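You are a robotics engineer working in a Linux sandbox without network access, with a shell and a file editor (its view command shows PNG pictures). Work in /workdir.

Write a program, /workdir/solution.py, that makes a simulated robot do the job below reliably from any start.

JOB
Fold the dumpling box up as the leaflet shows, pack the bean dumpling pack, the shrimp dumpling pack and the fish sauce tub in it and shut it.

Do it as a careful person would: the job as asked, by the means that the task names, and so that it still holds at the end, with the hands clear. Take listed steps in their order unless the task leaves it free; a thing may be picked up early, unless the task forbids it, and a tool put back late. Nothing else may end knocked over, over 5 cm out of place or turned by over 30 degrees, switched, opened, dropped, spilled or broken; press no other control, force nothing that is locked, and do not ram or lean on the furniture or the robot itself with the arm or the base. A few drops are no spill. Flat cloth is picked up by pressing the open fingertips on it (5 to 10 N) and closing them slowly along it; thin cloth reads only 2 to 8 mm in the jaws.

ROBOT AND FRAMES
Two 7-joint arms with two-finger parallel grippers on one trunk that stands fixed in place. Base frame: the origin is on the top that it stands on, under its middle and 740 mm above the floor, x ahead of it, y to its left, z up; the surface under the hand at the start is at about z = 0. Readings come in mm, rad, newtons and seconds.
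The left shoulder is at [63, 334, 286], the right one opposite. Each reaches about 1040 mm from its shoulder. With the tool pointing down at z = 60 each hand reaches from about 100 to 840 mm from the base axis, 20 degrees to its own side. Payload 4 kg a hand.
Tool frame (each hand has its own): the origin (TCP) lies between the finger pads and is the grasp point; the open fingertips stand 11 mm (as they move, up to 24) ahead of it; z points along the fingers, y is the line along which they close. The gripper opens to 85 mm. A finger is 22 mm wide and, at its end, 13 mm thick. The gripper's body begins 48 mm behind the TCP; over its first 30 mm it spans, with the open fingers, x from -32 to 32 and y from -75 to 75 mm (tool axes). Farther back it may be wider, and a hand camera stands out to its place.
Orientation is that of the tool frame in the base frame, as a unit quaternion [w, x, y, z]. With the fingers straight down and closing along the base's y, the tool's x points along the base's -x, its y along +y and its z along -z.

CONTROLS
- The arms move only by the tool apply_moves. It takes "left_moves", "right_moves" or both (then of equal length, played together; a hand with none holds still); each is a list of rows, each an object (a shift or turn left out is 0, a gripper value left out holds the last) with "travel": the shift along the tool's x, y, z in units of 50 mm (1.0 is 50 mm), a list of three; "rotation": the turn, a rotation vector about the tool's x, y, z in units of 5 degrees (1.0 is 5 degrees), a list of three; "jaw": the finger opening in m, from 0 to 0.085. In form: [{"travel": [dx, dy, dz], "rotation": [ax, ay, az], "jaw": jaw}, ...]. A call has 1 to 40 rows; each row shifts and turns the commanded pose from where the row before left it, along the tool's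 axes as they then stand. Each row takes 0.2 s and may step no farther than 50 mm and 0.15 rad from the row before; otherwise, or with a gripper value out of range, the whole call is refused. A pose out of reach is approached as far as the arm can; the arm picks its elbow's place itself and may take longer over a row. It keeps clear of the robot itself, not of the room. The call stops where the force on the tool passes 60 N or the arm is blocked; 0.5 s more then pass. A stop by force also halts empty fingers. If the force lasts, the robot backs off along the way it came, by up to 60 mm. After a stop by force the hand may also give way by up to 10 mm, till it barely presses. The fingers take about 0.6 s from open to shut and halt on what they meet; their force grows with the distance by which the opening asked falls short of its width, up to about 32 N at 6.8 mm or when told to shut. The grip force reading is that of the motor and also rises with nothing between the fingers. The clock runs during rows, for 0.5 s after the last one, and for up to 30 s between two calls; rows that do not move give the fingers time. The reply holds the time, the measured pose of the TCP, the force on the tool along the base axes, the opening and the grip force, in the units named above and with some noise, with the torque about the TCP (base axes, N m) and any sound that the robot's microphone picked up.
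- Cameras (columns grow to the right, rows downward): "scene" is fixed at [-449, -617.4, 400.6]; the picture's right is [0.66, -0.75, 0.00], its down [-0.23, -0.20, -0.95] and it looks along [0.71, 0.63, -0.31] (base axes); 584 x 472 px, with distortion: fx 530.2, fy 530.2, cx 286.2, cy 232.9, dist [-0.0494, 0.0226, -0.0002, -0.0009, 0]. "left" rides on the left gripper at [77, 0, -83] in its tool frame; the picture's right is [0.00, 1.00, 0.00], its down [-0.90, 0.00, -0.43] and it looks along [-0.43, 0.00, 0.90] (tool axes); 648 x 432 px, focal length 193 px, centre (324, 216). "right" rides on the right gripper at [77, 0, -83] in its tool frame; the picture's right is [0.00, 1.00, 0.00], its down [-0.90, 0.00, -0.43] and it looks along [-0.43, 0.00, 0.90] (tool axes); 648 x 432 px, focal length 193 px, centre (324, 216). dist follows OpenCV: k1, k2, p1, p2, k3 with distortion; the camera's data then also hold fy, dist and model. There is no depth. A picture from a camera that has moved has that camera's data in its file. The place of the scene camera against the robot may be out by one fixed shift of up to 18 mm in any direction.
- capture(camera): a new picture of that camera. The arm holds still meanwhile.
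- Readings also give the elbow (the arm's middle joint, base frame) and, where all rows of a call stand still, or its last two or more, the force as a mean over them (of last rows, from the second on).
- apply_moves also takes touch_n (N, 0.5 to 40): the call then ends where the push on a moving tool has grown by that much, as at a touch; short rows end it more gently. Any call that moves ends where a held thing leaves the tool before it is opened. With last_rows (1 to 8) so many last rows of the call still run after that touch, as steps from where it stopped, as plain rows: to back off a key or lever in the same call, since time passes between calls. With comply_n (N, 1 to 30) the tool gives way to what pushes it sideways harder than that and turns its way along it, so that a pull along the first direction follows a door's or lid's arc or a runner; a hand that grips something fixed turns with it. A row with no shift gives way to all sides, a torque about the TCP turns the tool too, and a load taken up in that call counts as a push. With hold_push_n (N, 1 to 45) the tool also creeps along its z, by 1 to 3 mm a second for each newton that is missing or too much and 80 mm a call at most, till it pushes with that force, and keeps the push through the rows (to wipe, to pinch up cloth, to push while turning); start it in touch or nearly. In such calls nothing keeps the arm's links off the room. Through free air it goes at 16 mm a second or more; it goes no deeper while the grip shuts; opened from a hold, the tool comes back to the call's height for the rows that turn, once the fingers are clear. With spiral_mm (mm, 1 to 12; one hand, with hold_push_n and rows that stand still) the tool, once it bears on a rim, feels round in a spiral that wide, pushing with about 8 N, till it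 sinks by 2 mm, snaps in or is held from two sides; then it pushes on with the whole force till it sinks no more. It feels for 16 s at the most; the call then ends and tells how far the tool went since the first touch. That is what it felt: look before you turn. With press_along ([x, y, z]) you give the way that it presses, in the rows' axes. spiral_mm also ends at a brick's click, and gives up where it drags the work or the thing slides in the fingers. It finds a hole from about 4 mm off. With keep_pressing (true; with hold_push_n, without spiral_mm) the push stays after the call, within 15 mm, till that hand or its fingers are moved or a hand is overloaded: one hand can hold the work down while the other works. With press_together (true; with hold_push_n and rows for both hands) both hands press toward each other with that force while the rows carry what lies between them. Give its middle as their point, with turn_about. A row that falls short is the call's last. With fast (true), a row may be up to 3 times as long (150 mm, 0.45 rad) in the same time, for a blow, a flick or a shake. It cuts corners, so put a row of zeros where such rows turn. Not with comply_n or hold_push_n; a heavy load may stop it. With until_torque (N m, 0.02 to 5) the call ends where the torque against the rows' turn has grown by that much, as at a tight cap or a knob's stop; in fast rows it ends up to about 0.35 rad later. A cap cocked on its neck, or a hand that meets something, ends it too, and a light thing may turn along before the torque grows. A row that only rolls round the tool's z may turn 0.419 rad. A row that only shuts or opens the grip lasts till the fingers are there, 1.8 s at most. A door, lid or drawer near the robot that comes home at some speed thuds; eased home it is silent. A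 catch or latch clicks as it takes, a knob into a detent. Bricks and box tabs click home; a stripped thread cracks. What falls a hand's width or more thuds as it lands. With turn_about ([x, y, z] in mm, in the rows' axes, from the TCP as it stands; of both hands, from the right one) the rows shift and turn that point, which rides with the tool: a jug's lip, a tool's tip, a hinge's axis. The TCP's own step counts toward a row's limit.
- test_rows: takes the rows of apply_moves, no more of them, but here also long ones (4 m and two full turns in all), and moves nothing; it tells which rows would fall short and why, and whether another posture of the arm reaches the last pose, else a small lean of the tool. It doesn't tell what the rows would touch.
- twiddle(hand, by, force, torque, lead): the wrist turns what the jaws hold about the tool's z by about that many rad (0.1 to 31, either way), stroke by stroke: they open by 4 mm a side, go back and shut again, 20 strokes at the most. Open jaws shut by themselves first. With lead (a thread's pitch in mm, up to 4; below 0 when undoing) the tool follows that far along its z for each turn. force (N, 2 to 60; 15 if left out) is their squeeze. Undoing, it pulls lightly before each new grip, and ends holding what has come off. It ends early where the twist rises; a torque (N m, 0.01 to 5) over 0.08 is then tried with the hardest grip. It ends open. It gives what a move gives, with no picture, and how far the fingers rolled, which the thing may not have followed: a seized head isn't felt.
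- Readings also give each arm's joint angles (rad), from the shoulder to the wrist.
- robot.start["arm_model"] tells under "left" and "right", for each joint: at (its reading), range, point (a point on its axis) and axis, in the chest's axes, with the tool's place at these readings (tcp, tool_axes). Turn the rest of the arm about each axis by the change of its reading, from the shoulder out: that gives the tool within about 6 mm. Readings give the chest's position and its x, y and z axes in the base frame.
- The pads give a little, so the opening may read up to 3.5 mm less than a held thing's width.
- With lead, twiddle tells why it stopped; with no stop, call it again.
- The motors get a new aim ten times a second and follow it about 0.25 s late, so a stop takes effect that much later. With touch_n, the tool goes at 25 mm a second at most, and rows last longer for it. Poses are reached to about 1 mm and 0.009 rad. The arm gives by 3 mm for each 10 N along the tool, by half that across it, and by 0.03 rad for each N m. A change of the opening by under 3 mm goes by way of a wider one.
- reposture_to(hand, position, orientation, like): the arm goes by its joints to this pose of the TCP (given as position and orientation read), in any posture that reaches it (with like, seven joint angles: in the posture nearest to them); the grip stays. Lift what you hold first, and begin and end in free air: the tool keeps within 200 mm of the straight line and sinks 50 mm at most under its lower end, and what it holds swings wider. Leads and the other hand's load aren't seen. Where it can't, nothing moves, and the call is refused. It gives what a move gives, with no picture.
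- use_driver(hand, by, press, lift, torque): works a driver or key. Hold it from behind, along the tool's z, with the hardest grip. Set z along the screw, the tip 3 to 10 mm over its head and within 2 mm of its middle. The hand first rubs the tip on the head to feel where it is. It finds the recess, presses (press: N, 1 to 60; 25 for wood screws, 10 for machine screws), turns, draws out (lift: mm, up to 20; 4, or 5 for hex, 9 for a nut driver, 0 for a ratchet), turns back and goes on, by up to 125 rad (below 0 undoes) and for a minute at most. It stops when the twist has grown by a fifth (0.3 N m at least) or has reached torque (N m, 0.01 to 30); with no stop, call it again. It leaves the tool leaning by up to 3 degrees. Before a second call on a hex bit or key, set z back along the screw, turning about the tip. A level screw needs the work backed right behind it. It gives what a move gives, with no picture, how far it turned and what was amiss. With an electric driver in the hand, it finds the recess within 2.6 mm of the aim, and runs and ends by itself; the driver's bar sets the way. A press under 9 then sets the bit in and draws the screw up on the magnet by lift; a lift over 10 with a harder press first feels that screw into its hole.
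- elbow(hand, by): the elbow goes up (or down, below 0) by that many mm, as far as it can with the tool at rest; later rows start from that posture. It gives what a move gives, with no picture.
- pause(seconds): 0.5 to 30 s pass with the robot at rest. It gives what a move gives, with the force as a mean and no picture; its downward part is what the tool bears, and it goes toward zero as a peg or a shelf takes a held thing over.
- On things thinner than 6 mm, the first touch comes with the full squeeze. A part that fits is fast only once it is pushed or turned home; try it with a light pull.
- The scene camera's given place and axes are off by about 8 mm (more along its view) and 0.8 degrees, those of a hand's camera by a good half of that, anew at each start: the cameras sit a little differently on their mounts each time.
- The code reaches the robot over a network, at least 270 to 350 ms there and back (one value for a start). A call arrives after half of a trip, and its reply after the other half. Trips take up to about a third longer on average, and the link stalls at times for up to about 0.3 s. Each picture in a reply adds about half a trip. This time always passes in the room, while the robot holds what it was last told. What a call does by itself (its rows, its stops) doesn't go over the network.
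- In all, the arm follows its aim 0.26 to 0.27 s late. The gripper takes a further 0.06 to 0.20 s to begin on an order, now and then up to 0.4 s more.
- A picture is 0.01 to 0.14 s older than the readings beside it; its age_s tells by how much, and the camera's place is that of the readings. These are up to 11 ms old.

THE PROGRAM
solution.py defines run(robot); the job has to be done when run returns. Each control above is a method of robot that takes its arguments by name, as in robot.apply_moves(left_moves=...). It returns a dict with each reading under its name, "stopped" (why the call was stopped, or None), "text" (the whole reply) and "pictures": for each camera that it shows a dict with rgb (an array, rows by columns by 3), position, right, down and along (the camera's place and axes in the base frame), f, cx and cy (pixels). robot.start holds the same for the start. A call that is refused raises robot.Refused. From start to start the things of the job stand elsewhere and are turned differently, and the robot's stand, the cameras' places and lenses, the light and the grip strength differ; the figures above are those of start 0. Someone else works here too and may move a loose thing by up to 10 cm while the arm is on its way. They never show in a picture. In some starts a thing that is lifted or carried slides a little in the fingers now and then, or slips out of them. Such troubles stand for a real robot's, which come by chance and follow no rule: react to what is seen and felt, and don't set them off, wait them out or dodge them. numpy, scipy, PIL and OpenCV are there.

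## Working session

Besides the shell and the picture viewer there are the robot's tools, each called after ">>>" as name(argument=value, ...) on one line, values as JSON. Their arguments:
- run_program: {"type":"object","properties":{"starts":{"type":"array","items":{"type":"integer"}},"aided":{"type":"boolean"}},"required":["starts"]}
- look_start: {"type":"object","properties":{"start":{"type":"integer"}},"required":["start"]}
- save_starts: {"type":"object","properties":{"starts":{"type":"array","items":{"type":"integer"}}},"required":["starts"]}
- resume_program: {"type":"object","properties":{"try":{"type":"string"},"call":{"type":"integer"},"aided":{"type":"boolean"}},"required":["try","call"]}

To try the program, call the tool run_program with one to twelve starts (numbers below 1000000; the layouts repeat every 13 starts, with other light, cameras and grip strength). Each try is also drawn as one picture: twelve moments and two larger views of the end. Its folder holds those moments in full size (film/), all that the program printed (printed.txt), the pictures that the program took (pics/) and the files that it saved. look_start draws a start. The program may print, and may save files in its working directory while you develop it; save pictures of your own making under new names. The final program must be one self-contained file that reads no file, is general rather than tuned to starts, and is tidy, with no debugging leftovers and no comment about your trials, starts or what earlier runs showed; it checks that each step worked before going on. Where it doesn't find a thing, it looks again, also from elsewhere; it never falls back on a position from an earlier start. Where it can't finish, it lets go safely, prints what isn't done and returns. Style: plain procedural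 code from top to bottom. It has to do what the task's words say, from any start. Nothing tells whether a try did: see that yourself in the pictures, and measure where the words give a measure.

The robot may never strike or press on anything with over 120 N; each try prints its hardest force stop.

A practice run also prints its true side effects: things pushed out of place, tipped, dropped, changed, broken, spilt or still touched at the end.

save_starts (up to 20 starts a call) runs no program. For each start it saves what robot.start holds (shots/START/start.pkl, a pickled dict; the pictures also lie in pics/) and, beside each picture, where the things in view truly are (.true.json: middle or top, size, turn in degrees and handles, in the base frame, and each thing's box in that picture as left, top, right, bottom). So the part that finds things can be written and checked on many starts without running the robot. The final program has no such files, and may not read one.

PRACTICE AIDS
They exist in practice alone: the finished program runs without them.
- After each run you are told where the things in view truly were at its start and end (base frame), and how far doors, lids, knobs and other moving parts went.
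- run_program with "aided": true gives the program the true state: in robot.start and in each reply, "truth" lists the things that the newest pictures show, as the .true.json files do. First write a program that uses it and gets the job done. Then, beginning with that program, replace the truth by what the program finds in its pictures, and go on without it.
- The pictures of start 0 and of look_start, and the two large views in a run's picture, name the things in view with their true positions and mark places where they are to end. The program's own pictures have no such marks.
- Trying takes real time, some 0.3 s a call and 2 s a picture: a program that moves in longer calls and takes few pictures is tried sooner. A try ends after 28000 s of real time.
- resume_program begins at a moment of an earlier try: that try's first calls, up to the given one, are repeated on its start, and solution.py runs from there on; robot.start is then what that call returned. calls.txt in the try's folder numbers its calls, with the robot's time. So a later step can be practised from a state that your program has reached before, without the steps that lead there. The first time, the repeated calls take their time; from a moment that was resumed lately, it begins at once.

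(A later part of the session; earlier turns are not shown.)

>>> run_program(starts=[1040,1041,1043,1044], aided=true)

```text
start 1040: the program ran to its end; ended at 990 s after 369 calls; force stops 0; side effects: none; picture: runs/066_start1040/film.png
truly, at the start (base frame, mm): dumpling box middle [168.0, 161.0, 1.0], turned -90.0 degrees; bean dumpling pack middle [183.0, -280.0, 9.0], turned 75.0 degrees; dumpling box inside top [172.0, 161.0, 2.0], turned -90.0 degrees; shrimp dumpling pack middle [122.0, -185.0, 9.0], turned 179.0 degrees; fish sauce tub middle [15.0, -201.0, 9.0], turned -102.0 degrees; leaflet middle [393.0, -228.0, 133.0], turned -89.0 degrees; dumpling box right lid wing middle [342.0, 58.0, 1.0], turned to 0.0 degrees (shut 90.0, open 0.0); dumpling box lid middle [341.0, 161.0, 1.0], turned to -0.0 degrees (shut 90.0, open 0.0); dumpling box tuck flap middle [425.0, 162.0, 1.0], turned to -0.0 degrees (shut 90.0, open 0.0); dumpling box right back ear middle [254.0, 54.0, 1.0], turned to 0.0 degrees (shut 90.0, open 0.0); dumpling box back wall middle [255.0, 161.0, 1.0], turned to -0.0 degrees (shut 90.0, open 0.0); dumpling box left lid wing middle [342.0, 264.0, 1.0], turned to 0.0 degrees (shut 90.0, open 0.0); dumpling box right outer wall middle [168.0, 41.0, 1.0], turned to -0.0 degrees (shut 90.0, open 0.0); dumpling box right wall top middle [168.0, 4.0, 1.0], turned to 0.0 degrees (shut 90.0, open 0.0); dumpling box right inner wall middle [168.0, -32.0, 1.0], turned to 0.0 degrees (shut 90.0, open 0.0); dumpling box left back ear middle [253.0, 268.0, 1.0], turned to 0.0 degrees (shut 90.0, open 0.0)
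truly, at the end (base frame, mm): dumpling box middle [445.0, 348.0, 1.0], turned -90.0 degrees; bean dumpling pack middle [444.0, 350.0, 11.0], turned 173.0 degrees; dumpling box inside top [449.0, 348.0, 2.0], turned -90.0 degrees; shrimp dumpling pack middle [448.0, 350.0, 28.0], turned -7.0 degrees; fish sauce tub middle [195.0, 0.0, 20.0], turned -80.0 degrees; dumpling box tuck flap middle [497.0, 348.0, 205.0], turned to 0.5 degrees (shut 90.0, open 0.0); dumpling box lid middle [498.0, 348.0, 121.0], turned to 0.8 degrees (shut 90.0, open 0.0); dumpling box left lid wing middle [498.0, 451.0, 122.0], turned to 1.1 degrees (shut 90.0, open 0.0); dumpling box right lid wing middle [498.0, 245.0, 122.0], turned to 0.6 degrees (shut 90.0, open 0.0); dumpling box left wall top middle [445.0, 431.0, 69.0], turned to 90.7 degrees (shut 90.0, open 0.0); dumpling box right wall top middle [446.0, 264.0, 69.0], turned to 88.5 degrees (shut 90.0, open 0.0); dumpling box front wall middle [391.0, 347.0, 35.0], turned to 89.1 degrees (shut 90.0, open 0.0); dumpling box left inner wall middle [445.0, 429.0, 36.0], turned to 89.6 degrees (shut 90.0, open 0.0); dumpling box right front ear middle [415.0, 264.0, 34.0], turned to 89.8 degrees (shut 90.0, open 0.0); dumpling box right inner wall middle [446.0, 267.0, 36.0], turned to 90.9 degrees (shut 90.0, open 0.0); dumpling box left outer wall middle [445.0, 434.0, 35.0], turned to 89.6 degrees (shut 90.0, open 0.0)
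truly, parts that move: dumpling box right lid wing turns from 90 (shut) to 0 (open) degrees: 0 at the start, 0 to 0.8 on the way, 0.6 at the end; dumpling box lid turns from 90 (shut) to 0 (open) degrees: -0 at the start, -0 to 1.3 on the way, 0.8 at the end; dumpling box tuck flap turns from 90 (shut) to 0 (open) degrees: -0 at the start, -0 to 0.7 on the way, 0.5 at the end; dumpling box right back ear turns from 90 (shut) to 0 (open) degrees: 0 at the start, 0 to 172 on the way, 89.5 at the end; dumpling box back wall turns from 90 (shut) to 0 (open) degrees: -0 at the start, -0.1 to 90.1 on the way, 90 at the end; dumpling box left lid wing turns from 90 (shut) to 0 (open) degrees: 0 at the start, 0 to 1.2 on the way, 1.1 at the end; dumpling box right outer wall turns from 90 (shut) to 0 (open) degrees: -0 at the start, -0 to 90.4 on the way, 89.6 at the end; dumpling box right wall top turns from 90 (shut) to 0 (open) degrees: 0 at the start, 0 to 103 on the way, 88.5 at the end
Stopped: the fish sauce tub could not be put in the box. Not done: pack the three items; shut the lid

start 1041: the program ran to its end; ended at 1051 s after 388 calls; force stops 0; side effects: none; picture: runs/066_start1041/film.png
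truly, at the start (base frame, mm): dumpling box middle [123.0, 165.0, 1.0], turned -99.0 degrees; bean dumpling pack middle [178.0, -255.0, 9.0], turned 60.0 degrees; dumpling box inside top [127.0, 164.0, 2.0], turned -99.0 degrees; shrimp dumpling pack middle [78.0, -226.0, 9.0], turned 120.0 degrees; fish sauce tub middle [164.0, -104.0, 9.0], turned -105.0 degrees; leaflet middle [355.0, -289.0, 133.0], turned -95.0 degrees; dumpling box tuck flap middle [377.0, 126.0, 1.0], turned to -0.0 degrees (shut 90.0, open 0.0); dumpling box lid middle [295.0, 138.0, 1.0], turned to -0.0 degrees (shut 90.0, open 0.0); dumpling box right lid wing middle [280.0, 36.0, 1.0], turned to 0.0 degrees (shut 90.0, open 0.0); dumpling box left lid wing middle [311.0, 240.0, 1.0], turned to 0.0 degrees (shut 90.0, open 0.0); dumpling box back wall middle [209.0, 151.0, 1.0], turned to -0.0 degrees (shut 90.0, open 0.0); dumpling box right back ear middle [191.0, 46.0, 1.0], turned to 0.0 degrees (shut 90.0, open 0.0); dumpling box left back ear middle [224.0, 258.0, 1.0], turned to 0.0 degrees (shut 90.0, open 0.0); dumpling box right outer wall middle [105.0, 46.0, 1.0], turned to -0.0 degrees (shut 90.0, open 0.0); dumpling box right wall top middle [99.0, 10.0, 1.0], turned to 0.0 degrees (shut 90.0, open 0.0); dumpling box left outer wall middle [141.0, 283.0, 1.0], turned to -0.0 degrees (shut 90.0, open 0.0)
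truly, at the end (base frame, mm): dumpling box left wall top middle [433.0, 426.0, 69.0], turned to 91.0 degrees (shut 90.0, open 0.0); dumpling box lid middle [443.0, 342.0, 69.0], turned to 93.7 degrees (shut 90.0, open 0.0); dumpling box left lid wing middle [439.0, 417.0, 43.0], turned to 96.3 degrees (shut 90.0, open 0.0); dumpling box tuck flap middle [388.0, 340.0, 38.0], turned to 85.7 degrees (shut 90.0, open 0.0); dumpling box left inner wall middle [433.0, 423.0, 36.0], turned to 88.4 degrees (shut 90.0, open 0.0); dumpling box front wall middle [384.0, 339.0, 35.0], turned to 90.9 degrees (shut 90.0, open 0.0); dumpling box left outer wall middle [433.0, 428.0, 35.0], turned to 89.6 degrees (shut 90.0, open 0.0); dumpling box right wall top middle [441.0, 258.0, 69.0], turned to 89.1 degrees (shut 90.0, open 0.0); dumpling box back wall middle [493.0, 345.0, 35.0], turned to 86.4 degrees (shut 90.0, open 0.0); dumpling box right lid wing middle [446.0, 268.0, 43.0], turned to 96.5 degrees (shut 90.0, open 0.0); dumpling box right inner wall middle [441.0, 261.0, 36.0], turned to 90.3 degrees (shut 90.0, open 0.0); dumpling box right outer wall middle [441.0, 256.0, 35.0], turned to 89.6 degrees (shut 90.0, open 0.0)
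truly, parts that move: dumpling box tuck flap turns from 90 (shut) to 0 (open) degrees: -0 at the start, -0 to 113.3 on the way, 85.7 at the end; dumpling box lid turns from 90 (shut) to 0 (open) degrees: -0 at the start, -1.8 to 93.7 on the way, 93.7 at the end; dumpling box right lid wing turns from 90 (shut) to 0 (open) degrees: 0 at the start, 0 to 172 on the way, 96.5 at the end; dumpling box left lid wing turns from 90 (shut) to 0 (open) degrees: 0 at the start, 0 to 172 on the way, 96.3 at the end; dumpling box back wall turns from 90 (shut) to 0 (open) degrees: -0 at the start, -0.1 to 90.1 on the way, 86.4 at the end; dumpling box right back ear turns from 90 (shut) to 0 (open) degrees: 0 at the start, 0 to 172 on the way, 89.5 at the end; dumpling box left back ear turns from 90 (shut) to 0 (open) degrees: 0 at the start, 0 to 172 on the way, 89.5 at the end; dumpling box right outer wall turns from 90 (shut) to 0 (open) degrees: -0 at the start, -1.1 to 90.4 on the way, 89.6 at the end
The box is folded, packed and shut.

start 1043: the program ran to its end; ended at 510 s after 212 calls; force stops 0; side effects: order box front is still touched; order box left front ear is still touched; picture: runs/066_start1043/film.png
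truly, at the start (base frame, mm): dumpling box middle [93.0, 164.0, 1.0], turned -108.0 degrees; bean dumpling pack middle [168.0, -77.0, 9.0], turned 36.0 degrees; shrimp dumpling pack middle [79.0, -206.0, 9.0], turned -174.0 degrees; fish sauce tub middle [215.0, 63.0, 11.0], turned 164.0 degrees; leaflet middle [371.0, -208.0, 133.0], turned -92.0 degrees; dumpling box tuck flap middle [337.0, 84.0, 1.0], turned to 0.0 degrees (shut 90.0, open 0.0); dumpling box right lid wing middle [227.0, 12.0, 1.0], turned to 0.0 degrees (shut 90.0, open 0.0); dumpling box left lid wing middle [291.0, 208.0, 1.0], turned to 0.0 degrees (shut 90.0, open 0.0); dumpling box lid middle [258.0, 110.0, 1.0], turned to 0.0 degrees (shut 90.0, open 0.0); dumpling box left back ear middle [208.0, 239.0, 1.0], turned to 0.0 degrees (shut 90.0, open 0.0); dumpling box right back ear middle [141.0, 36.0, 1.0], turned to 0.0 degrees (shut 90.0, open 0.0); dumpling box left inner wall middle [152.0, 347.0, 1.0], turned to 0.0 degrees (shut 90.0, open 0.0); dumpling box back wall middle [176.0, 137.0, 1.0], turned to -0.0 degrees (shut 90.0, open 0.0); dumpling box left wall top middle [141.0, 313.0, 1.0], turned to 0.0 degrees (shut 90.0, open 0.0); dumpling box left outer wall middle [130.0, 278.0, 1.0], turned to -0.0 degrees (shut 90.0, open 0.0); dumpling box right outer wall middle [56.0, 50.0, 1.0], turned to 0.0 degrees (shut 90.0, open 0.0)
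truly, at the end (base frame, mm): dumpling box middle [437.0, 395.0, 61.0], turned -93.0 degrees; bean dumpling pack middle [168.0, -77.0, 9.0], turned 36.0 degrees; dumpling box inside top [441.0, 395.0, 62.0], turned -93.0 degrees; shrimp dumpling pack middle [79.0, -206.0, 9.0], turned -174.0 degrees; fish sauce tub middle [190.0, -184.0, 9.0], turned 179.0 degrees; dumpling box left front ear middle [395.0, 430.0, 125.0], turned to 149.2 degrees (shut 90.0, open 0.0); dumpling box front wall middle [381.0, 378.0, 90.0], turned to 84.6 degrees (shut 90.0, open 0.0); dumpling box left back ear middle [473.0, 444.0, 135.0], turned to 91.7 degrees (shut 90.0, open 0.0); dumpling box tuck flap middle [496.0, 280.0, 229.0], turned to 0.5 degrees (shut 90.0, open 0.0); dumpling box left outer wall middle [442.0, 495.0, 128.0], turned to -0.1 degrees (shut 90.0, open 0.0); dumpling box lid middle [496.0, 326.0, 160.0], turned to 4.3 degrees (shut 90.0, open 0.0); dumpling box right lid wing middle [492.0, 241.0, 103.0], turned to 0.6 degrees (shut 90.0, open 0.0); dumpling box back wall middle [493.0, 375.0, 88.0], turned to 85.5 degrees (shut 90.0, open 0.0); dumpling box left wall top middle [443.0, 525.0, 149.0], turned to 0.6 degrees (shut 90.0, open 0.0); dumpling box left lid wing middle [499.0, 411.0, 218.0], turned to 2.1 degrees (shut 90.0, open 0.0); dumpling box right front ear middle [401.0, 309.0, 45.0], turned to 93.3 degrees (shut 90.0, open 0.0)
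truly, parts that move: dumpling box tuck flap turns from 90 (shut) to 0 (open) degrees: 0 at the start, 0 to 0.8 on the way, 0.5 at the end; dumpling box right lid wing turns from 90 (shut) to 0 (open) degrees: 0 at the start, 0 to 0.7 on the way, 0.6 at the end; dumpling box left lid wing turns from 90 (shut) to 0 (open) degrees: 0 at the start, 0 to 2.1 on the way, 2.1 at the end; dumpling box lid turns from 90 (shut) to 0 (open) degrees: 0 at the start, 0 to 4.3 on the way, 4.3 at the end; dumpling box left back ear turns from 90 (shut) to 0 (open) degrees: 0 at the start, 0 to 172 on the way, 91.7 at the end; dumpling box right back ear turns from 90 (shut) to 0 (open) degrees: 0 at the start, 0 to 172 on the way, 91.8 at the end; dumpling box left inner wall turns from 90 (shut) to 0 (open) degrees: 0 at the start, 0 to 0 on the way, 0 at the end; dumpling box back wall turns from 90 (shut) to 0 (open) degrees: -0 at the start, -0.1 to 90.1 on the way, 85.5 at the end
Stopped: the right side wall did not lock. Not done: lock the side walls; pack the three items; shut the lid

start 1044: the program ran to its end; ended at 1008 s after 381 calls; force stops 0; side effects: none; picture: runs/066_start1044/film.png
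truly, at the start (base frame, mm): dumpling box middle [51.0, 159.0, 1.0], turned -54.0 degrees; bean dumpling pack middle [43.0, -212.0, 9.0], turned 77.0 degrees; dumpling box inside top [54.0, 162.0, 2.0], turned -54.0 degrees; shrimp dumpling pack middle [182.0, -133.0, 9.0], turned -177.0 degrees; fish sauce tub middle [148.0, -301.0, 9.0], turned 4.0 degrees; leaflet middle [362.0, -221.0, 133.0], turned -85.0 degrees; dumpling box right lid wing middle [253.0, 178.0, 1.0], turned to 0.0 degrees (shut 90.0, open 0.0); dumpling box right back ear middle [183.0, 123.0, 1.0], turned to 0.0 degrees (shut 90.0, open 0.0); dumpling box right inner wall middle [163.0, 4.0, 1.0], turned to 0.0 degrees (shut 90.0, open 0.0); dumpling box right wall top middle [142.0, 33.0, 1.0], turned to 0.0 degrees (shut 90.0, open 0.0); dumpling box right outer wall middle [121.0, 62.0, 1.0], turned to -0.0 degrees (shut 90.0, open 0.0); dumpling box lid middle [192.0, 261.0, 1.0], turned to -0.0 degrees (shut 90.0, open 0.0)
truly, at the end (base frame, mm): dumpling box left wall top middle [440.0, 432.0, 69.0], turned to 95.4 degrees (shut 90.0, open 0.0); dumpling box lid middle [444.0, 348.0, 69.0], turned to 90.3 degrees (shut 90.0, open 0.0); dumpling box left lid wing middle [441.0, 422.0, 44.0], turned to 99.2 degrees (shut 90.0, open 0.0); dumpling box tuck flap middle [391.0, 347.0, 38.0], turned to 89.4 degrees (shut 90.0, open 0.0); dumpling box front wall middle [389.0, 347.0, 35.0], turned to 90.0 degrees (shut 90.0, open 0.0); dumpling box left inner wall middle [440.0, 429.0, 35.0], turned to 84.0 degrees (shut 90.0, open 0.0); dumpling box left outer wall middle [440.0, 434.0, 35.0], turned to 89.6 degrees (shut 90.0, open 0.0); dumpling box right wall top middle [445.0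, 265.0, 69.0], turned to 88.5 degrees (shut 90.0, open 0.0); dumpling box back wall middle [496.0, 350.0, 35.0], turned to 89.8 degrees (shut 90.0, open 0.0); dumpling box right lid wing middle [446.0, 274.0, 44.0], turned to 96.1 degrees (shut 90.0, open 0.0); dumpling box right inner wall middle [445.0, 268.0, 36.0], turned to 90.9 degrees (shut 90.0, open 0.0); dumpling box right outer wall middle [445.0, 262.0, 35.0], turned to 89.6 degrees (shut 90.0, open 0.0); leaflet middle [362.0, -221.0, 133.0], turned -85.0 degrees
truly, parts that move: dumpling box right lid wing turns from 90 (shut) to 0 (open) degrees: 0 at the start, 0 to 172 on the way, 96.1 at the end; dumpling box right back ear turns from 90 (shut) to 0 (open) degrees: 0 at the start, 0 to 172 on the way, 89.5 at the end; dumpling box right inner wall turns from 90 (shut) to 0 (open) degrees: 0 at the start, 0 to 107.4 on the way, 90.9 at the end; dumpling box right wall top turns from 90 (shut) to 0 (open) degrees: 0 at the start, 0 to 103 on the way, 88.5 at the end; dumpling box right outer wall turns from 90 (shut) to 0 (open) degrees: -0 at the start, -0 to 90.4 on the way, 89.6 at the end; dumpling box lid turns from 90 (shut) to 0 (open) degrees: -0 at the start, -2.1 to 90.3 on the way, 90.3 at the end; dumpling box back wall turns from 90 (shut) to 0 (open) degrees: -0 at the start, -0.1 to 90.1 on the way, 89.8 at the end; dumpling box right front ear turns from 90 (shut) to 0 (open) degrees: -0 at the start, -0 to 172.1 on the way, 89.5 at the end
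The box is folded, packed and shut.
```

```bash
cd /workdir && ls && wc -l src/*.py && ls runs 2>/dev/null | tail -15
```

```text
dev
pics
runs
shots
solution.py
src
start0
tmp
   62 src/a_head.py
  164 src/b_motion.py
  225 src/c_vision.py
  336 src/d_fold.py
  206 src/e_pack.py
  125 src/f_shut.py
   35 src/y_run.py
   67 src/z_dev.py
 1220 total
064_start1055
064_start1068
064_start1071
064_start1081
064_start1094
065_start1021
065_start1027
065_start1033
065_start1040
065_start1047
065_start1081
066_start1040
066_start1041
066_start1043
066_start1044
```

```bash
cd /workdir && cat src/a_head.py src/b_motion.py src/c_vision.py
```

```text
"""Folds the dumpling box, packs it and shuts it.

The wall behind the table serves as a third hand: the box is folded against it.
Lengths are in mm and angles in degrees. A hand's pose is [x, y, z, spin, lean x, lean y]: spin is the turn about
the upright (0: camera toward -x) and the lean is that of the wrist. Places on the box are (u, v, z), from the
middle of its floor, with u toward the lid and v to the left.
"""
import cv2
import numpy as np
from scipy.ndimage import map_coordinates
from scipy.optimize import least_squares
from scipy.spatial.transform import Rotation

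SIGN = {'left': 1, 'right': -1}
OTHER = {'left': 'right', 'right': 'left'}
FORWARD = {'left': 360, 'right': 0}  # the spin at which a hand's camera looks toward the wall
ITEMS = {'bean dumpling pack': (70, 54), 'shrimp dumpling pack': (70, 54), 'fish sauce tub': (44, 44)}
ITEM_HEIGHT = 18
CARRY = 60           # the height at which items are carried, so that one that slips does not fall far
PITCH = 2.0          # the grid on which the table is searched for items
DOWN = np.diag([-1.0, 1.0, -1.0])
SHOULDER = np.array([60.0, 330.0, 286.0])
LEAFLET = (225, 70)  # its stand keeps within this distance of the wall, and to the right of this y
TABLE_EDGE = -70     # the x at which the table begins
TIP = 24             # how far the shut fingertips stand ahead of the tool's point

STATE = {}           # the robot, its last reply, the clicks heard and the wall's x
AIM = {}             # each hand's commanded pose
BOX = np.zeros(3)    # the box's x, y and turn
FOLDS = {}           # the angle of each panel that has been folded
SEEN = {}            # where each item that is still to be packed was last seen
PACKED = []          # the items that are in the box
MOUNT = np.zeros(6)  # how the left camera is off its given place and axes


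def vec(*values):
    return np.array(values, float)


def sin(angle):
    return np.sin(np.radians(angle))


def cos(angle):
    return np.cos(np.radians(angle))


def turn(angle):
    return np.array([[cos(angle), -sin(angle)], [sin(angle), cos(angle)]])


def rotation(*vector):
    return Rotation.from_rotvec(np.radians(vector)).as_matrix()


def wrap(angle, period=360):
    return (angle + period / 2) % period - period / 2


def require(condition, fault):
    if not condition:
        raise RuntimeError(fault)


# ---------------------------------------------------------------- arms

def axes(pose):
    return rotation(-pose[5], pose[4], 0) @ rotation(0, 0, pose[3]) @ DOWN


def pose_of(position, frame, near_spin):
    up = -frame[:, 2]
    slope = np.hypot(up[0], up[1])
    lean = up[:2] / max(slope, 1e-9) * np.degrees(np.arctan2(slope, up[2]))
    level = rotation(lean[1], -lean[0], 0) @ frame @ DOWN
    return np.r_[position, near_spin + wrap(np.degrees(np.arctan2(level[1, 0], level[0, 0])) - near_spin), lean]


def backed(pose, distance):
    """The pose drawn back along the fingers."""
    return np.r_[pose[:3] - distance * axes(pose)[:, 2], pose[3:]]


def moved(pose, x=0, y=0, z=0):
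    return pose + vec(x, y, z, 0, 0, 0)


def at(u, v, z, spin=0, lean_u=0, lean_v=0, place=BOX):
    """The pose that has the tool's point at this spot of the box, or of another place."""
    return np.r_[place[:2] + turn(place[2]) @ [u, v], z, spin + place[2], turn(place[2]) @ [lean_u, lean_v]]


def tip_length(jaw):
    """The fingertips come forward as the jaws shut."""
    return TIP - 13 * (jaw / 85) ** 2.3


def tip_at(*spot, jaw=0, place=BOX):
    return backed(at(*spot, place=place), tip_length(jaw))


def touching(spot, normal, *attitude):
    """The pose in which the shut fingertips lie on a face of the box that has this outward normal."""
    reach = abs(normal @ axes(vec(0, 0, 0, *attitude))[:, :2]) @ [11, 13]
    return tip_at(*spot + reach * normal, *attitude)


def wrist_from_shoulder(hand, pose):
    """How far the wrist is from the shoulder, and in which direction."""
    x, y, z = backed(pose, 310)[:3] - SHOULDER * [1, SIGN[hand], 1]
    return np.linalg.norm([x, y, z]), np.degrees(np.arctan2(y, x))


def call(control, **arguments):
    STATE['reply'] = getattr(STATE['robot'], control)(**arguments)
    STATE['clicks'] += STATE['reply']['text'].count('click')
    trace_call(control)  #DEV
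    return STATE['reply']


def measured(hand):
    w, x, y, z = STATE['reply'][hand + '_orientation']
    joints = np.degrees(STATE['reply'][hand + '_joint angles'])
    near_spin = SIGN[hand] * (180 - joints[0] + joints[2] - joints[4] * cos(joints[5]) - joints[6])
    return pose_of(STATE['reply'][hand + '_position'], Rotation.from_quat([x, y, z, w]).as_matrix(), near_spin)


def force(hand):
    return vec(*(STATE['reply'].get(hand + '_mean force') or STATE['reply'][hand + '_wrist_force']))


def gap(hand):
    return STATE['reply'][hand + '_finger_gap']


def row(start, end):
    frame = axes(start)
    return {'travel': (frame.T @ (end[:3] - start[:3]) / 50).tolist(),
            'rotation': (Rotation.from_matrix(frame.T @ axes(end)).as_rotvec(degrees=True) / 5).tolist()}


def in_steps(ways, step, rest):
    """Cuts the hands' ways into equally many short steps, and adds some that stand still."""
    corners = np.stack([np.vstack([AIM[hand], way]) for hand, way in ways.items()], 1)
    poses = []
    for start, end in zip(corners, corners[1:]):
        length, angle = np.linalg.norm((end - start).reshape(-1, 2, 3), axis=2).max(0)
        poses += list(np.linspace(start, end, 1 + int(np.ceil(max(length / step, angle / 8, 1))))[1:])
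    return np.array(poses + poses[-1:] * rest)


def move(ways, jaw=None, step=40, rest=2, **options):
    """Takes one hand or both along their ways. Gives False where a touch that was asked for ended the move."""
    poses = in_steps(ways, step, rest)
    check_way(ways, poses, jaw)  #DEV
    while len(poses):
        rows = {}
        for hand, way in zip(ways, poses[:40].transpose(1, 0, 2)):
            rows[hand + '_moves'] = [row(start, end) for start, end in zip([AIM[hand], *way], way)]
            if jaw is not None:
                rows[hand + '_moves'][0]['jaw'] = jaw / 1000
        reply = call('apply_moves', **rows, **options)
        if not reply['stopped'] and 'out of reach' not in reply['text']:
            AIM.update(zip(ways, poses[:40][-1]))
            poses = poses[40:]
            continue
        AIM.update({hand: measured(hand) for hand in ways})
        if 'held thing' not in str(reply['stopped']):
            require(reply['stopped'] and options, 'an arm could not go its way')
            return False
        nearest = np.argmin(np.linalg.norm(poses[:40] - [AIM[hand] for hand in ways], axis=(1, 2)))
        poses = in_steps(dict(zip(ways, poses[nearest:].transpose(1, 0, 2))), step, 0)
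    for hand in ways:
        if rest > 1 and np.linalg.norm(force(hand)) < 1.5:
            AIM[hand] = moved(AIM[hand], *0.4 * (measured(hand) - AIM[hand])[:3])
    return True


def go(hand, way, **options):
    return move({hand: way}, **options)


def shift(hand, x=0, y=0, z=0, **options):
    return go(hand, moved(AIM[hand], x, y, z), **options)


def grip(hand, jaw):
    go(hand, AIM[hand], jaw=jaw, rest=4)


def take_posture(hand, pose):
    """Goes to the pose with the elbow up and the wrist's roll at the pose's spin."""
    heading = wrist_from_shoulder(hand, pose)[1]
    like = np.radians([-SIGN[hand] * heading, 23, 0, 103, 0, 52, 180 - SIGN[hand] * (pose[3] - heading)])
    x, y, z, w = Rotation.from_matrix(axes(pose)).as_quat()
    reply = call('reposture_to', hand=hand, position=pose[:3].tolist(), orientation=[w, x, y, z], like=like.tolist())
    require(not reply['stopped'], 'an arm could not take its working posture')
    AIM[hand] = pose


def bear(hand, direction, newtons, first=0, most=10):
    """Goes on in that direction till the hand pushes with about that force, and gives the force."""
    direction = vec(*direction)
    stiffness = 3.0 if direction[2] else 1.7
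    step, gone = first, 0
    for _ in range(6):
        shift(hand, *direction * step, step=5, rest=3)
        gone += step
        push = -force(hand) @ direction
        if abs(push - newtons) < 0.5 + 0.2 * newtons or gone >= most:
            break
        step = min(np.clip((newtons - push) / stiffness, -4, 4) + 0.7 * (push < 0.8), most - gone)
    return push


def press(hand, pose, newtons):
    """Sets the fingertips on the card and presses it to the table."""
    go(hand, moved(pose, z=14))
    go(hand, pose, step=6, rest=0)
    require(bear(hand, (0, 0, -1), newtons, newtons / 3, 14) > newtons / 3, 'the fingers found nothing to press on')


def look(hand='left'):
    reply = STATE['robot'].capture(camera=hand)
    trace_picture(reply)  #DEV
    return make_view(reply['pictures'][hand], hand)


# ---------------------------------------------------------------- shapes

def rectangle(u0, u1, v0, v1):
    return [(u0, v0), (u1, v0), (u1, v1), (u0, v1)]


def blank_panels():
    """The flat blank: for each panel its parent, a point on its crease, the way outward from it and its outline."""
    panels = {'floor': (None, (0, 0), (1, 0), rectangle(-53.5, 53.5, -85.5, 85.5)),
              'front wall': ('floor', (-53.5, 0), (-1, 0), rectangle(-121.5, -53.5, -83.3, 83.3)),
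              'back wall': ('floor', (53.5, 0), (1, 0), rectangle(53.5, 121.5, -83.3, 83.3)),
              'lid': ('back wall', (121.5, 0), (1, 0), rectangle(121.5, 226, -77.5, 77.5)),
              'tuck flap': ('lid', (226, 0), (1, 0), [(226, -72.5), (271, -72.5), (283, -67), (288, -55),
                                                      (288, 55), (283, 67), (271, 72.5), (226, 72.5)])}
    ear = [(55, 83.3), (119.5, 83.3), (118.5, 104), (103, 131.5), (55, 131.5)]
    wing = [(123.5, 77.5), (131, 98), (146, 119), (167, 137.5), (199.5, 137.5), (221.5, 77.5)]
    inner = [(-51, 156), (51, 156), (48, 225.5), (-48, 225.5)]
    for side, s in SIGN.items():
        for name, parent, crease, outline in (('front ear', 'front wall', 83.3, np.multiply(ear, [-1, 1])),
                                              ('back ear', 'back wall', 83.3, ear), ('wing', 'lid', 77.5, wing),
                                              ('wall', 'floor', 85.5, rectangle(-53.5, 53.5, 85.5, 156)),
                                              ('inner wall', side + ' wall', 156, inner)):
            panels[f'{side} {name}'] = (parent, (0, s * crease), (0, s), np.multiply(outline, [1, s]))
    return panels


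def box_faces(folds):
    """The panels in space, in the box's frame, with the given ones folded up."""
    frames, faces = {None: (np.eye(3), vec(0, 0, 1.5))}, []
    for name, (parent, crease, out, outline) in blank_panels().items():
        axes, origin = frames[parent]
        bend = rotation(*(folds.get(name, 0) * vec(out[1], -out[0], 0)))
        crease = vec(*crease, 0)
        axes, origin = frames[name] = axes @ bend, origin + axes @ (crease - bend @ crease)
        faces.append(np.c_[outline, np.zeros(len(outline))] @ axes.T + origin)
    return faces


def placed(points, place):
    return np.c_[points[:, :2] @ turn(place[2]).T + place[:2], points[:, 2]]


# ---------------------------------------------------------------- pictures

def make_view(picture, hand):
    """Sorts a picture's pixels by colour, with the grey of the table and the wall as white point."""
    rgb = cv2.GaussianBlur(picture['rgb'].astype(np.float32), (0, 0), 0.7) + 6
    r, g, b = np.log(rgb).transpose(2, 0, 1)
    warm, leafy = r - b, g - (r + b) / 2
    bright = rgb.min(2) > np.percentile(rgb.min(2), 45)
    grey = bright & (warm <= np.percentile(warm[bright], 70))
    warm, leafy = warm - np.median(warm[grey]), leafy - np.median(leafy[grey])
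    light = rgb.mean(2) / np.median(rgb.mean(2)[grey])
    lit = light > 0.22
    yellow, scarlet = lit & (warm > 0.8) & (leafy > 0.25), lit & (warm > 0.7) & (leafy < -0.3)
    green = (light > 0.08) & (leafy > 0.2) & ~yellow
    brown = (light > 0.1) & (warm / 2 - leafy > 0.15) & ~(yellow | scarlet | green)
    card = (light > 0.17) & (warm > 0.24) & (warm < 1.1) & (abs(leafy) < 0.16)
    return {'origin': np.array(picture['position'], float), 'f': picture['f'], 'centre': vec(picture['cx'], picture['cy']),
            'axes': np.array([picture['right'], picture['down'], picture['along']], float),
            'mount': MOUNT if hand == 'left' else np.zeros(6), 'light': light, 'card': card, 'green': green,
            'plain': (light > 0.42) & ~(card | green | yellow | scarlet), 'brown': brown,
            'bean dumpling pack': yellow, 'shrimp dumpling pack': scarlet}


def project(view, points, mount=None):
    mount = view['mount'] if mount is None else mount
    ray = ((points - view['origin']) @ view['axes'].T - mount[:3]) @ rotation(*mount[3:])
    return view['centre'] + view['f'] * ray[..., :2] / np.maximum(ray[..., 2:], 5)


def sample(image, pixels):
    return map_coordinates(image.astype(np.float32), [pixels[..., 1], pixels[..., 0]], order=1)


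def from_above(view, image, xs, ys, z):
    """The image as it lies on the level plane at height z, with x along the rows' index and y along the columns'."""
    return sample(image, project(view, np.stack(np.broadcast_arrays(xs[:, None], ys, z), -1)))


def silhouette(view, faces, place, scale=1):
    canvas = np.zeros(np.array(view['card'].shape) // scale, np.uint8)
    pixels = (project(view, placed(np.vstack(faces), place)) + 0.5) / scale - 0.5
    for corners in np.split(np.round(8 * pixels).astype(np.int32), np.cumsum([len(face) for face in faces])[:-1]):
        cv2.fillConvexPoly(canvas, corners, 1, shift=3)
    return canvas


def search(view, faces, guess, reach, step):
    """Tries a grid of places and gives the one whose silhouette best covers the card."""
    votes = view['card'].astype(np.float32) - view['plain']
    votes = cv2.resize(votes, None, fx=0.25, fy=0.25, interpolation=cv2.INTER_AREA)
    grid = np.meshgrid(*(np.arange(-r, r + 1, s) for r, s in zip(reach, step)))
    places = np.stack(grid, -1).reshape(-1, 3) + guess
    return max(places, key=lambda place: cv2.sumElems(votes * silhouette(view, faces, place, 4))[0])


def outline_points(view, faces, place):
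    """Points on the faces' edges that lie on the silhouette, where the picture's colours are clear."""
    points = np.vstack([np.linspace(a, b, 2 + int(np.linalg.norm(b - a) / 4))
                        for face in faces for a, b in zip(face, np.roll(face, 1, 0))])
    pixels = project(view, placed(points, place))
    shape = cv2.morphologyEx(silhouette(view, faces, place), cv2.MORPH_CLOSE, np.ones((5, 5)))
    clear = cv2.erode((view['light'] > 0.3).astype(np.uint8), np.ones((5, 5)), borderValue=0)
    return points[(sample(cv2.distanceTransform(shape, cv2.DIST_L2, 3), pixels) < 1.6) & (sample(clear, pixels) > 0.5)]


def fit(views, faces, place, calibrate=False):
    """Lays the outline on the card's edge. Gives the place and the share of the outline that was found."""
    masks = [cv2.morphologyEx(view['card'].astype(np.uint8), cv2.MORPH_CLOSE, np.ones((3, 3))) for view in views]
    gaps = [cv2.distanceTransform(1 - mask, cv2.DIST_L2, 5) - cv2.distanceTransform(mask, cv2.DIST_L2, 5) + mask - 0.5
            for mask in masks]
    guess = np.r_[place, 0, MOUNT[:6 * calibrate]]
    for slack in (4, 1.5, 0.7):
        points = [outline_points(view, faces, guess[:3]) for view in views]
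        if sum(map(len, points)) < 20:
            return guess[:3], 0

        def misses(p):
            mount = p[4:] if calibrate else None
            return np.concatenate([sample(gap, project(view, placed(on, p), mount)) - p[3]
                                   for view, gap, on in zip(views, gaps, points)])

        def costs(p):
            return np.r_[slack * np.arctan(misses(p) / slack), 6 * p[3], p[4:7] / 3, p[7:] * 3]

        guess = least_squares(costs, guess, jac=lambda p: slopes(costs, p), max_nfev=25).x
    if calibrate:
        MOUNT[:] = guess[4:]
    return guess[:3], np.mean(abs(misses(guess)) < 1.5)


def slopes(function, at_values):
    steps = 0.1 * np.eye(len(at_values))
    return np.transpose([(function(at_values + step) - function(at_values - step)) / 0.2 for step in steps])


def spot_box(view, guess, reach=(112, 112, 30)):
    """The box's place as folded so far, or None. It is searched for more widely where it isn't at the guess."""
    faces = box_faces(FOLDS)
    place, share = fit([view], faces, guess)
    if share < 0.75:
        wide = search(view, faces, guess, reach, (16, 16, 10))
        place, share = max((place, share), fit([view], faces, wide), key=lambda found: found[1])
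    return place if share > 0.5 else None


def panel_angle(view, name, angles):
    """The angle of that panel with which the box's silhouette fits the picture best."""
    votes = view['card'].astype(np.float32) - view['plain']
    scores = [np.sum(votes * silhouette(view, box_faces({**FOLDS, name: angle}), BOX)) for angle in angles]
    trace('angle', name, angles[np.argmax(scores)], np.array(scores) - max(scores))  #DEV
    return angles[np.argmax(scores)]


def on_table(x, y):
    return (x > TABLE_EDGE) & ((x < STATE['wall'] - LEAFLET[0]) | (y > LEAFLET[1]))


def patches(view, colour, xs, ys, z):
    """The place, width and length of each patch of that colour, taken as lying at height z."""
    mask = cv2.morphologyEx((from_above(view, view[colour], xs, ys, z) > 0.5).astype(np.uint8), cv2.MORPH_CLOSE, np.ones((7, 7)))
    for contour in cv2.findContours(mask, cv2.RETR_EXTERNAL, cv2.CHAIN_APPROX_NONE)[0]:
        (j, i), size, angle = cv2.minAreaRect(contour)
        yield vec(xs[0] + PITCH * i, ys[0] + PITCH * j, 90 * (size[1] > size[0]) - angle), PITCH * min(size), PITCH * max(size)


def share_of(view, colour, points, place):
    return sample(view[colour], project(view, placed(points, place))).mean()


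def spot_pack(view, name, xs, ys, z):
    """A pack is told by the colour of the band across its middle, which has green wrapper beside it."""
    ends = np.array([(u, v, z - 3) for u in (-28, -23, 23, 28) for v in range(-18, 19, 6)])
    best, best_share = None, 0.35
    for place, width, length in patches(view, name, xs, ys, z - 3):
        share = share_of(view, 'green', ends, place)
        if 18 < width < 44 and 40 < length < 72 and share > best_share:
            best, best_share = place, share
    trace(name, best, best_share)  #DEV
    return best


def spot_upturned_tub(view, xs, ys, z):
    """A tub that has fallen on its lid is a brown disc with bare table round it."""
    circle = np.array([(cos(angle), sin(angle), 0) for angle in range(0, 360, 30)])
    for place, width, length in patches(view, 'brown', xs, ys, z - ITEM_HEIGHT / 2):
        if 36 < width < 54 and length < 70 and on_table(*place[:2]) and all(
                share_of(view, colour, radius * circle + [0, 0, height], place) > least
                for colour, radius, height, least in (('brown', 8, z, 0.9), ('brown', 15, z, 0.8), ('plain', 38, 0, 0.7))):
            return place * [1, 1, 0]
    return None


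def spot_tub(view, xs, ys, z):
    """The tub's lid is a bright, lettered disc with a darker ring all round it."""
    light, radius = from_above(view, view['light'], xs, ys, z), ITEMS['fish sauce tub'][0] / 2

    def circle(r):
        shifts = [np.float32([[1, 0, -r * sin(angle) / PITCH], [0, 1, -r * cos(angle) / PITCH]]) for angle in range(0, 360, 20)]
        return np.array([cv2.warpAffine(light, shift, light.shape[::-1]) for shift in shifts])

    rim, ring = circle(radius - 3), circle(radius + 3)
    brightness = np.maximum(np.median(rim, 0), 0.01)
    letters = cv2.blur(light, (11, 11)) / brightness
    drops = np.sort(np.minimum((rim - ring) / brightness, 0.3), 0)
    score = drops[1:].mean(0) * (drops[2] > 0.02) * (np.sort(rim, 0)[2] > 0.75 * brightness)
    shaded = xs[:, None] > STATE['wall'] - 105
    score *= (brightness > np.where(shaded, 0.55, 0.75)) * (letters > 0.5) * (letters < 0.97)
    score *= on_table(xs[:, None], ys)
    i, j = np.unravel_index(np.argmax(score), score.shape)
    trace('tub', xs[i], ys[j], score[i, j], brightness[i, j], letters[i, j], drops[2, i, j])  #DEV
    if score[i, j] < 0.13:
        return spot_upturned_tub(view, xs, ys, z)
    peak = np.argwhere(score > 0.85 * score[i, j])
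    i, j = peak[np.linalg.norm(peak - [i, j], axis=1) < 4].mean(0)
    return vec(xs[0] + PITCH * i, ys[0] + PITCH * j, 0)


def spot_item(view, name, middle, reach, z=ITEM_HEIGHT):
    """The place of an item whose top is at height z and within that reach of the middle, or None."""
    xs, ys = (np.arange(value - reach - 40, value + reach + 40, PITCH) for value in middle[:2])
    return spot_tub(view, xs, ys, z) if 'tub' in name else spot_pack(view, name, xs, ys, z)
```

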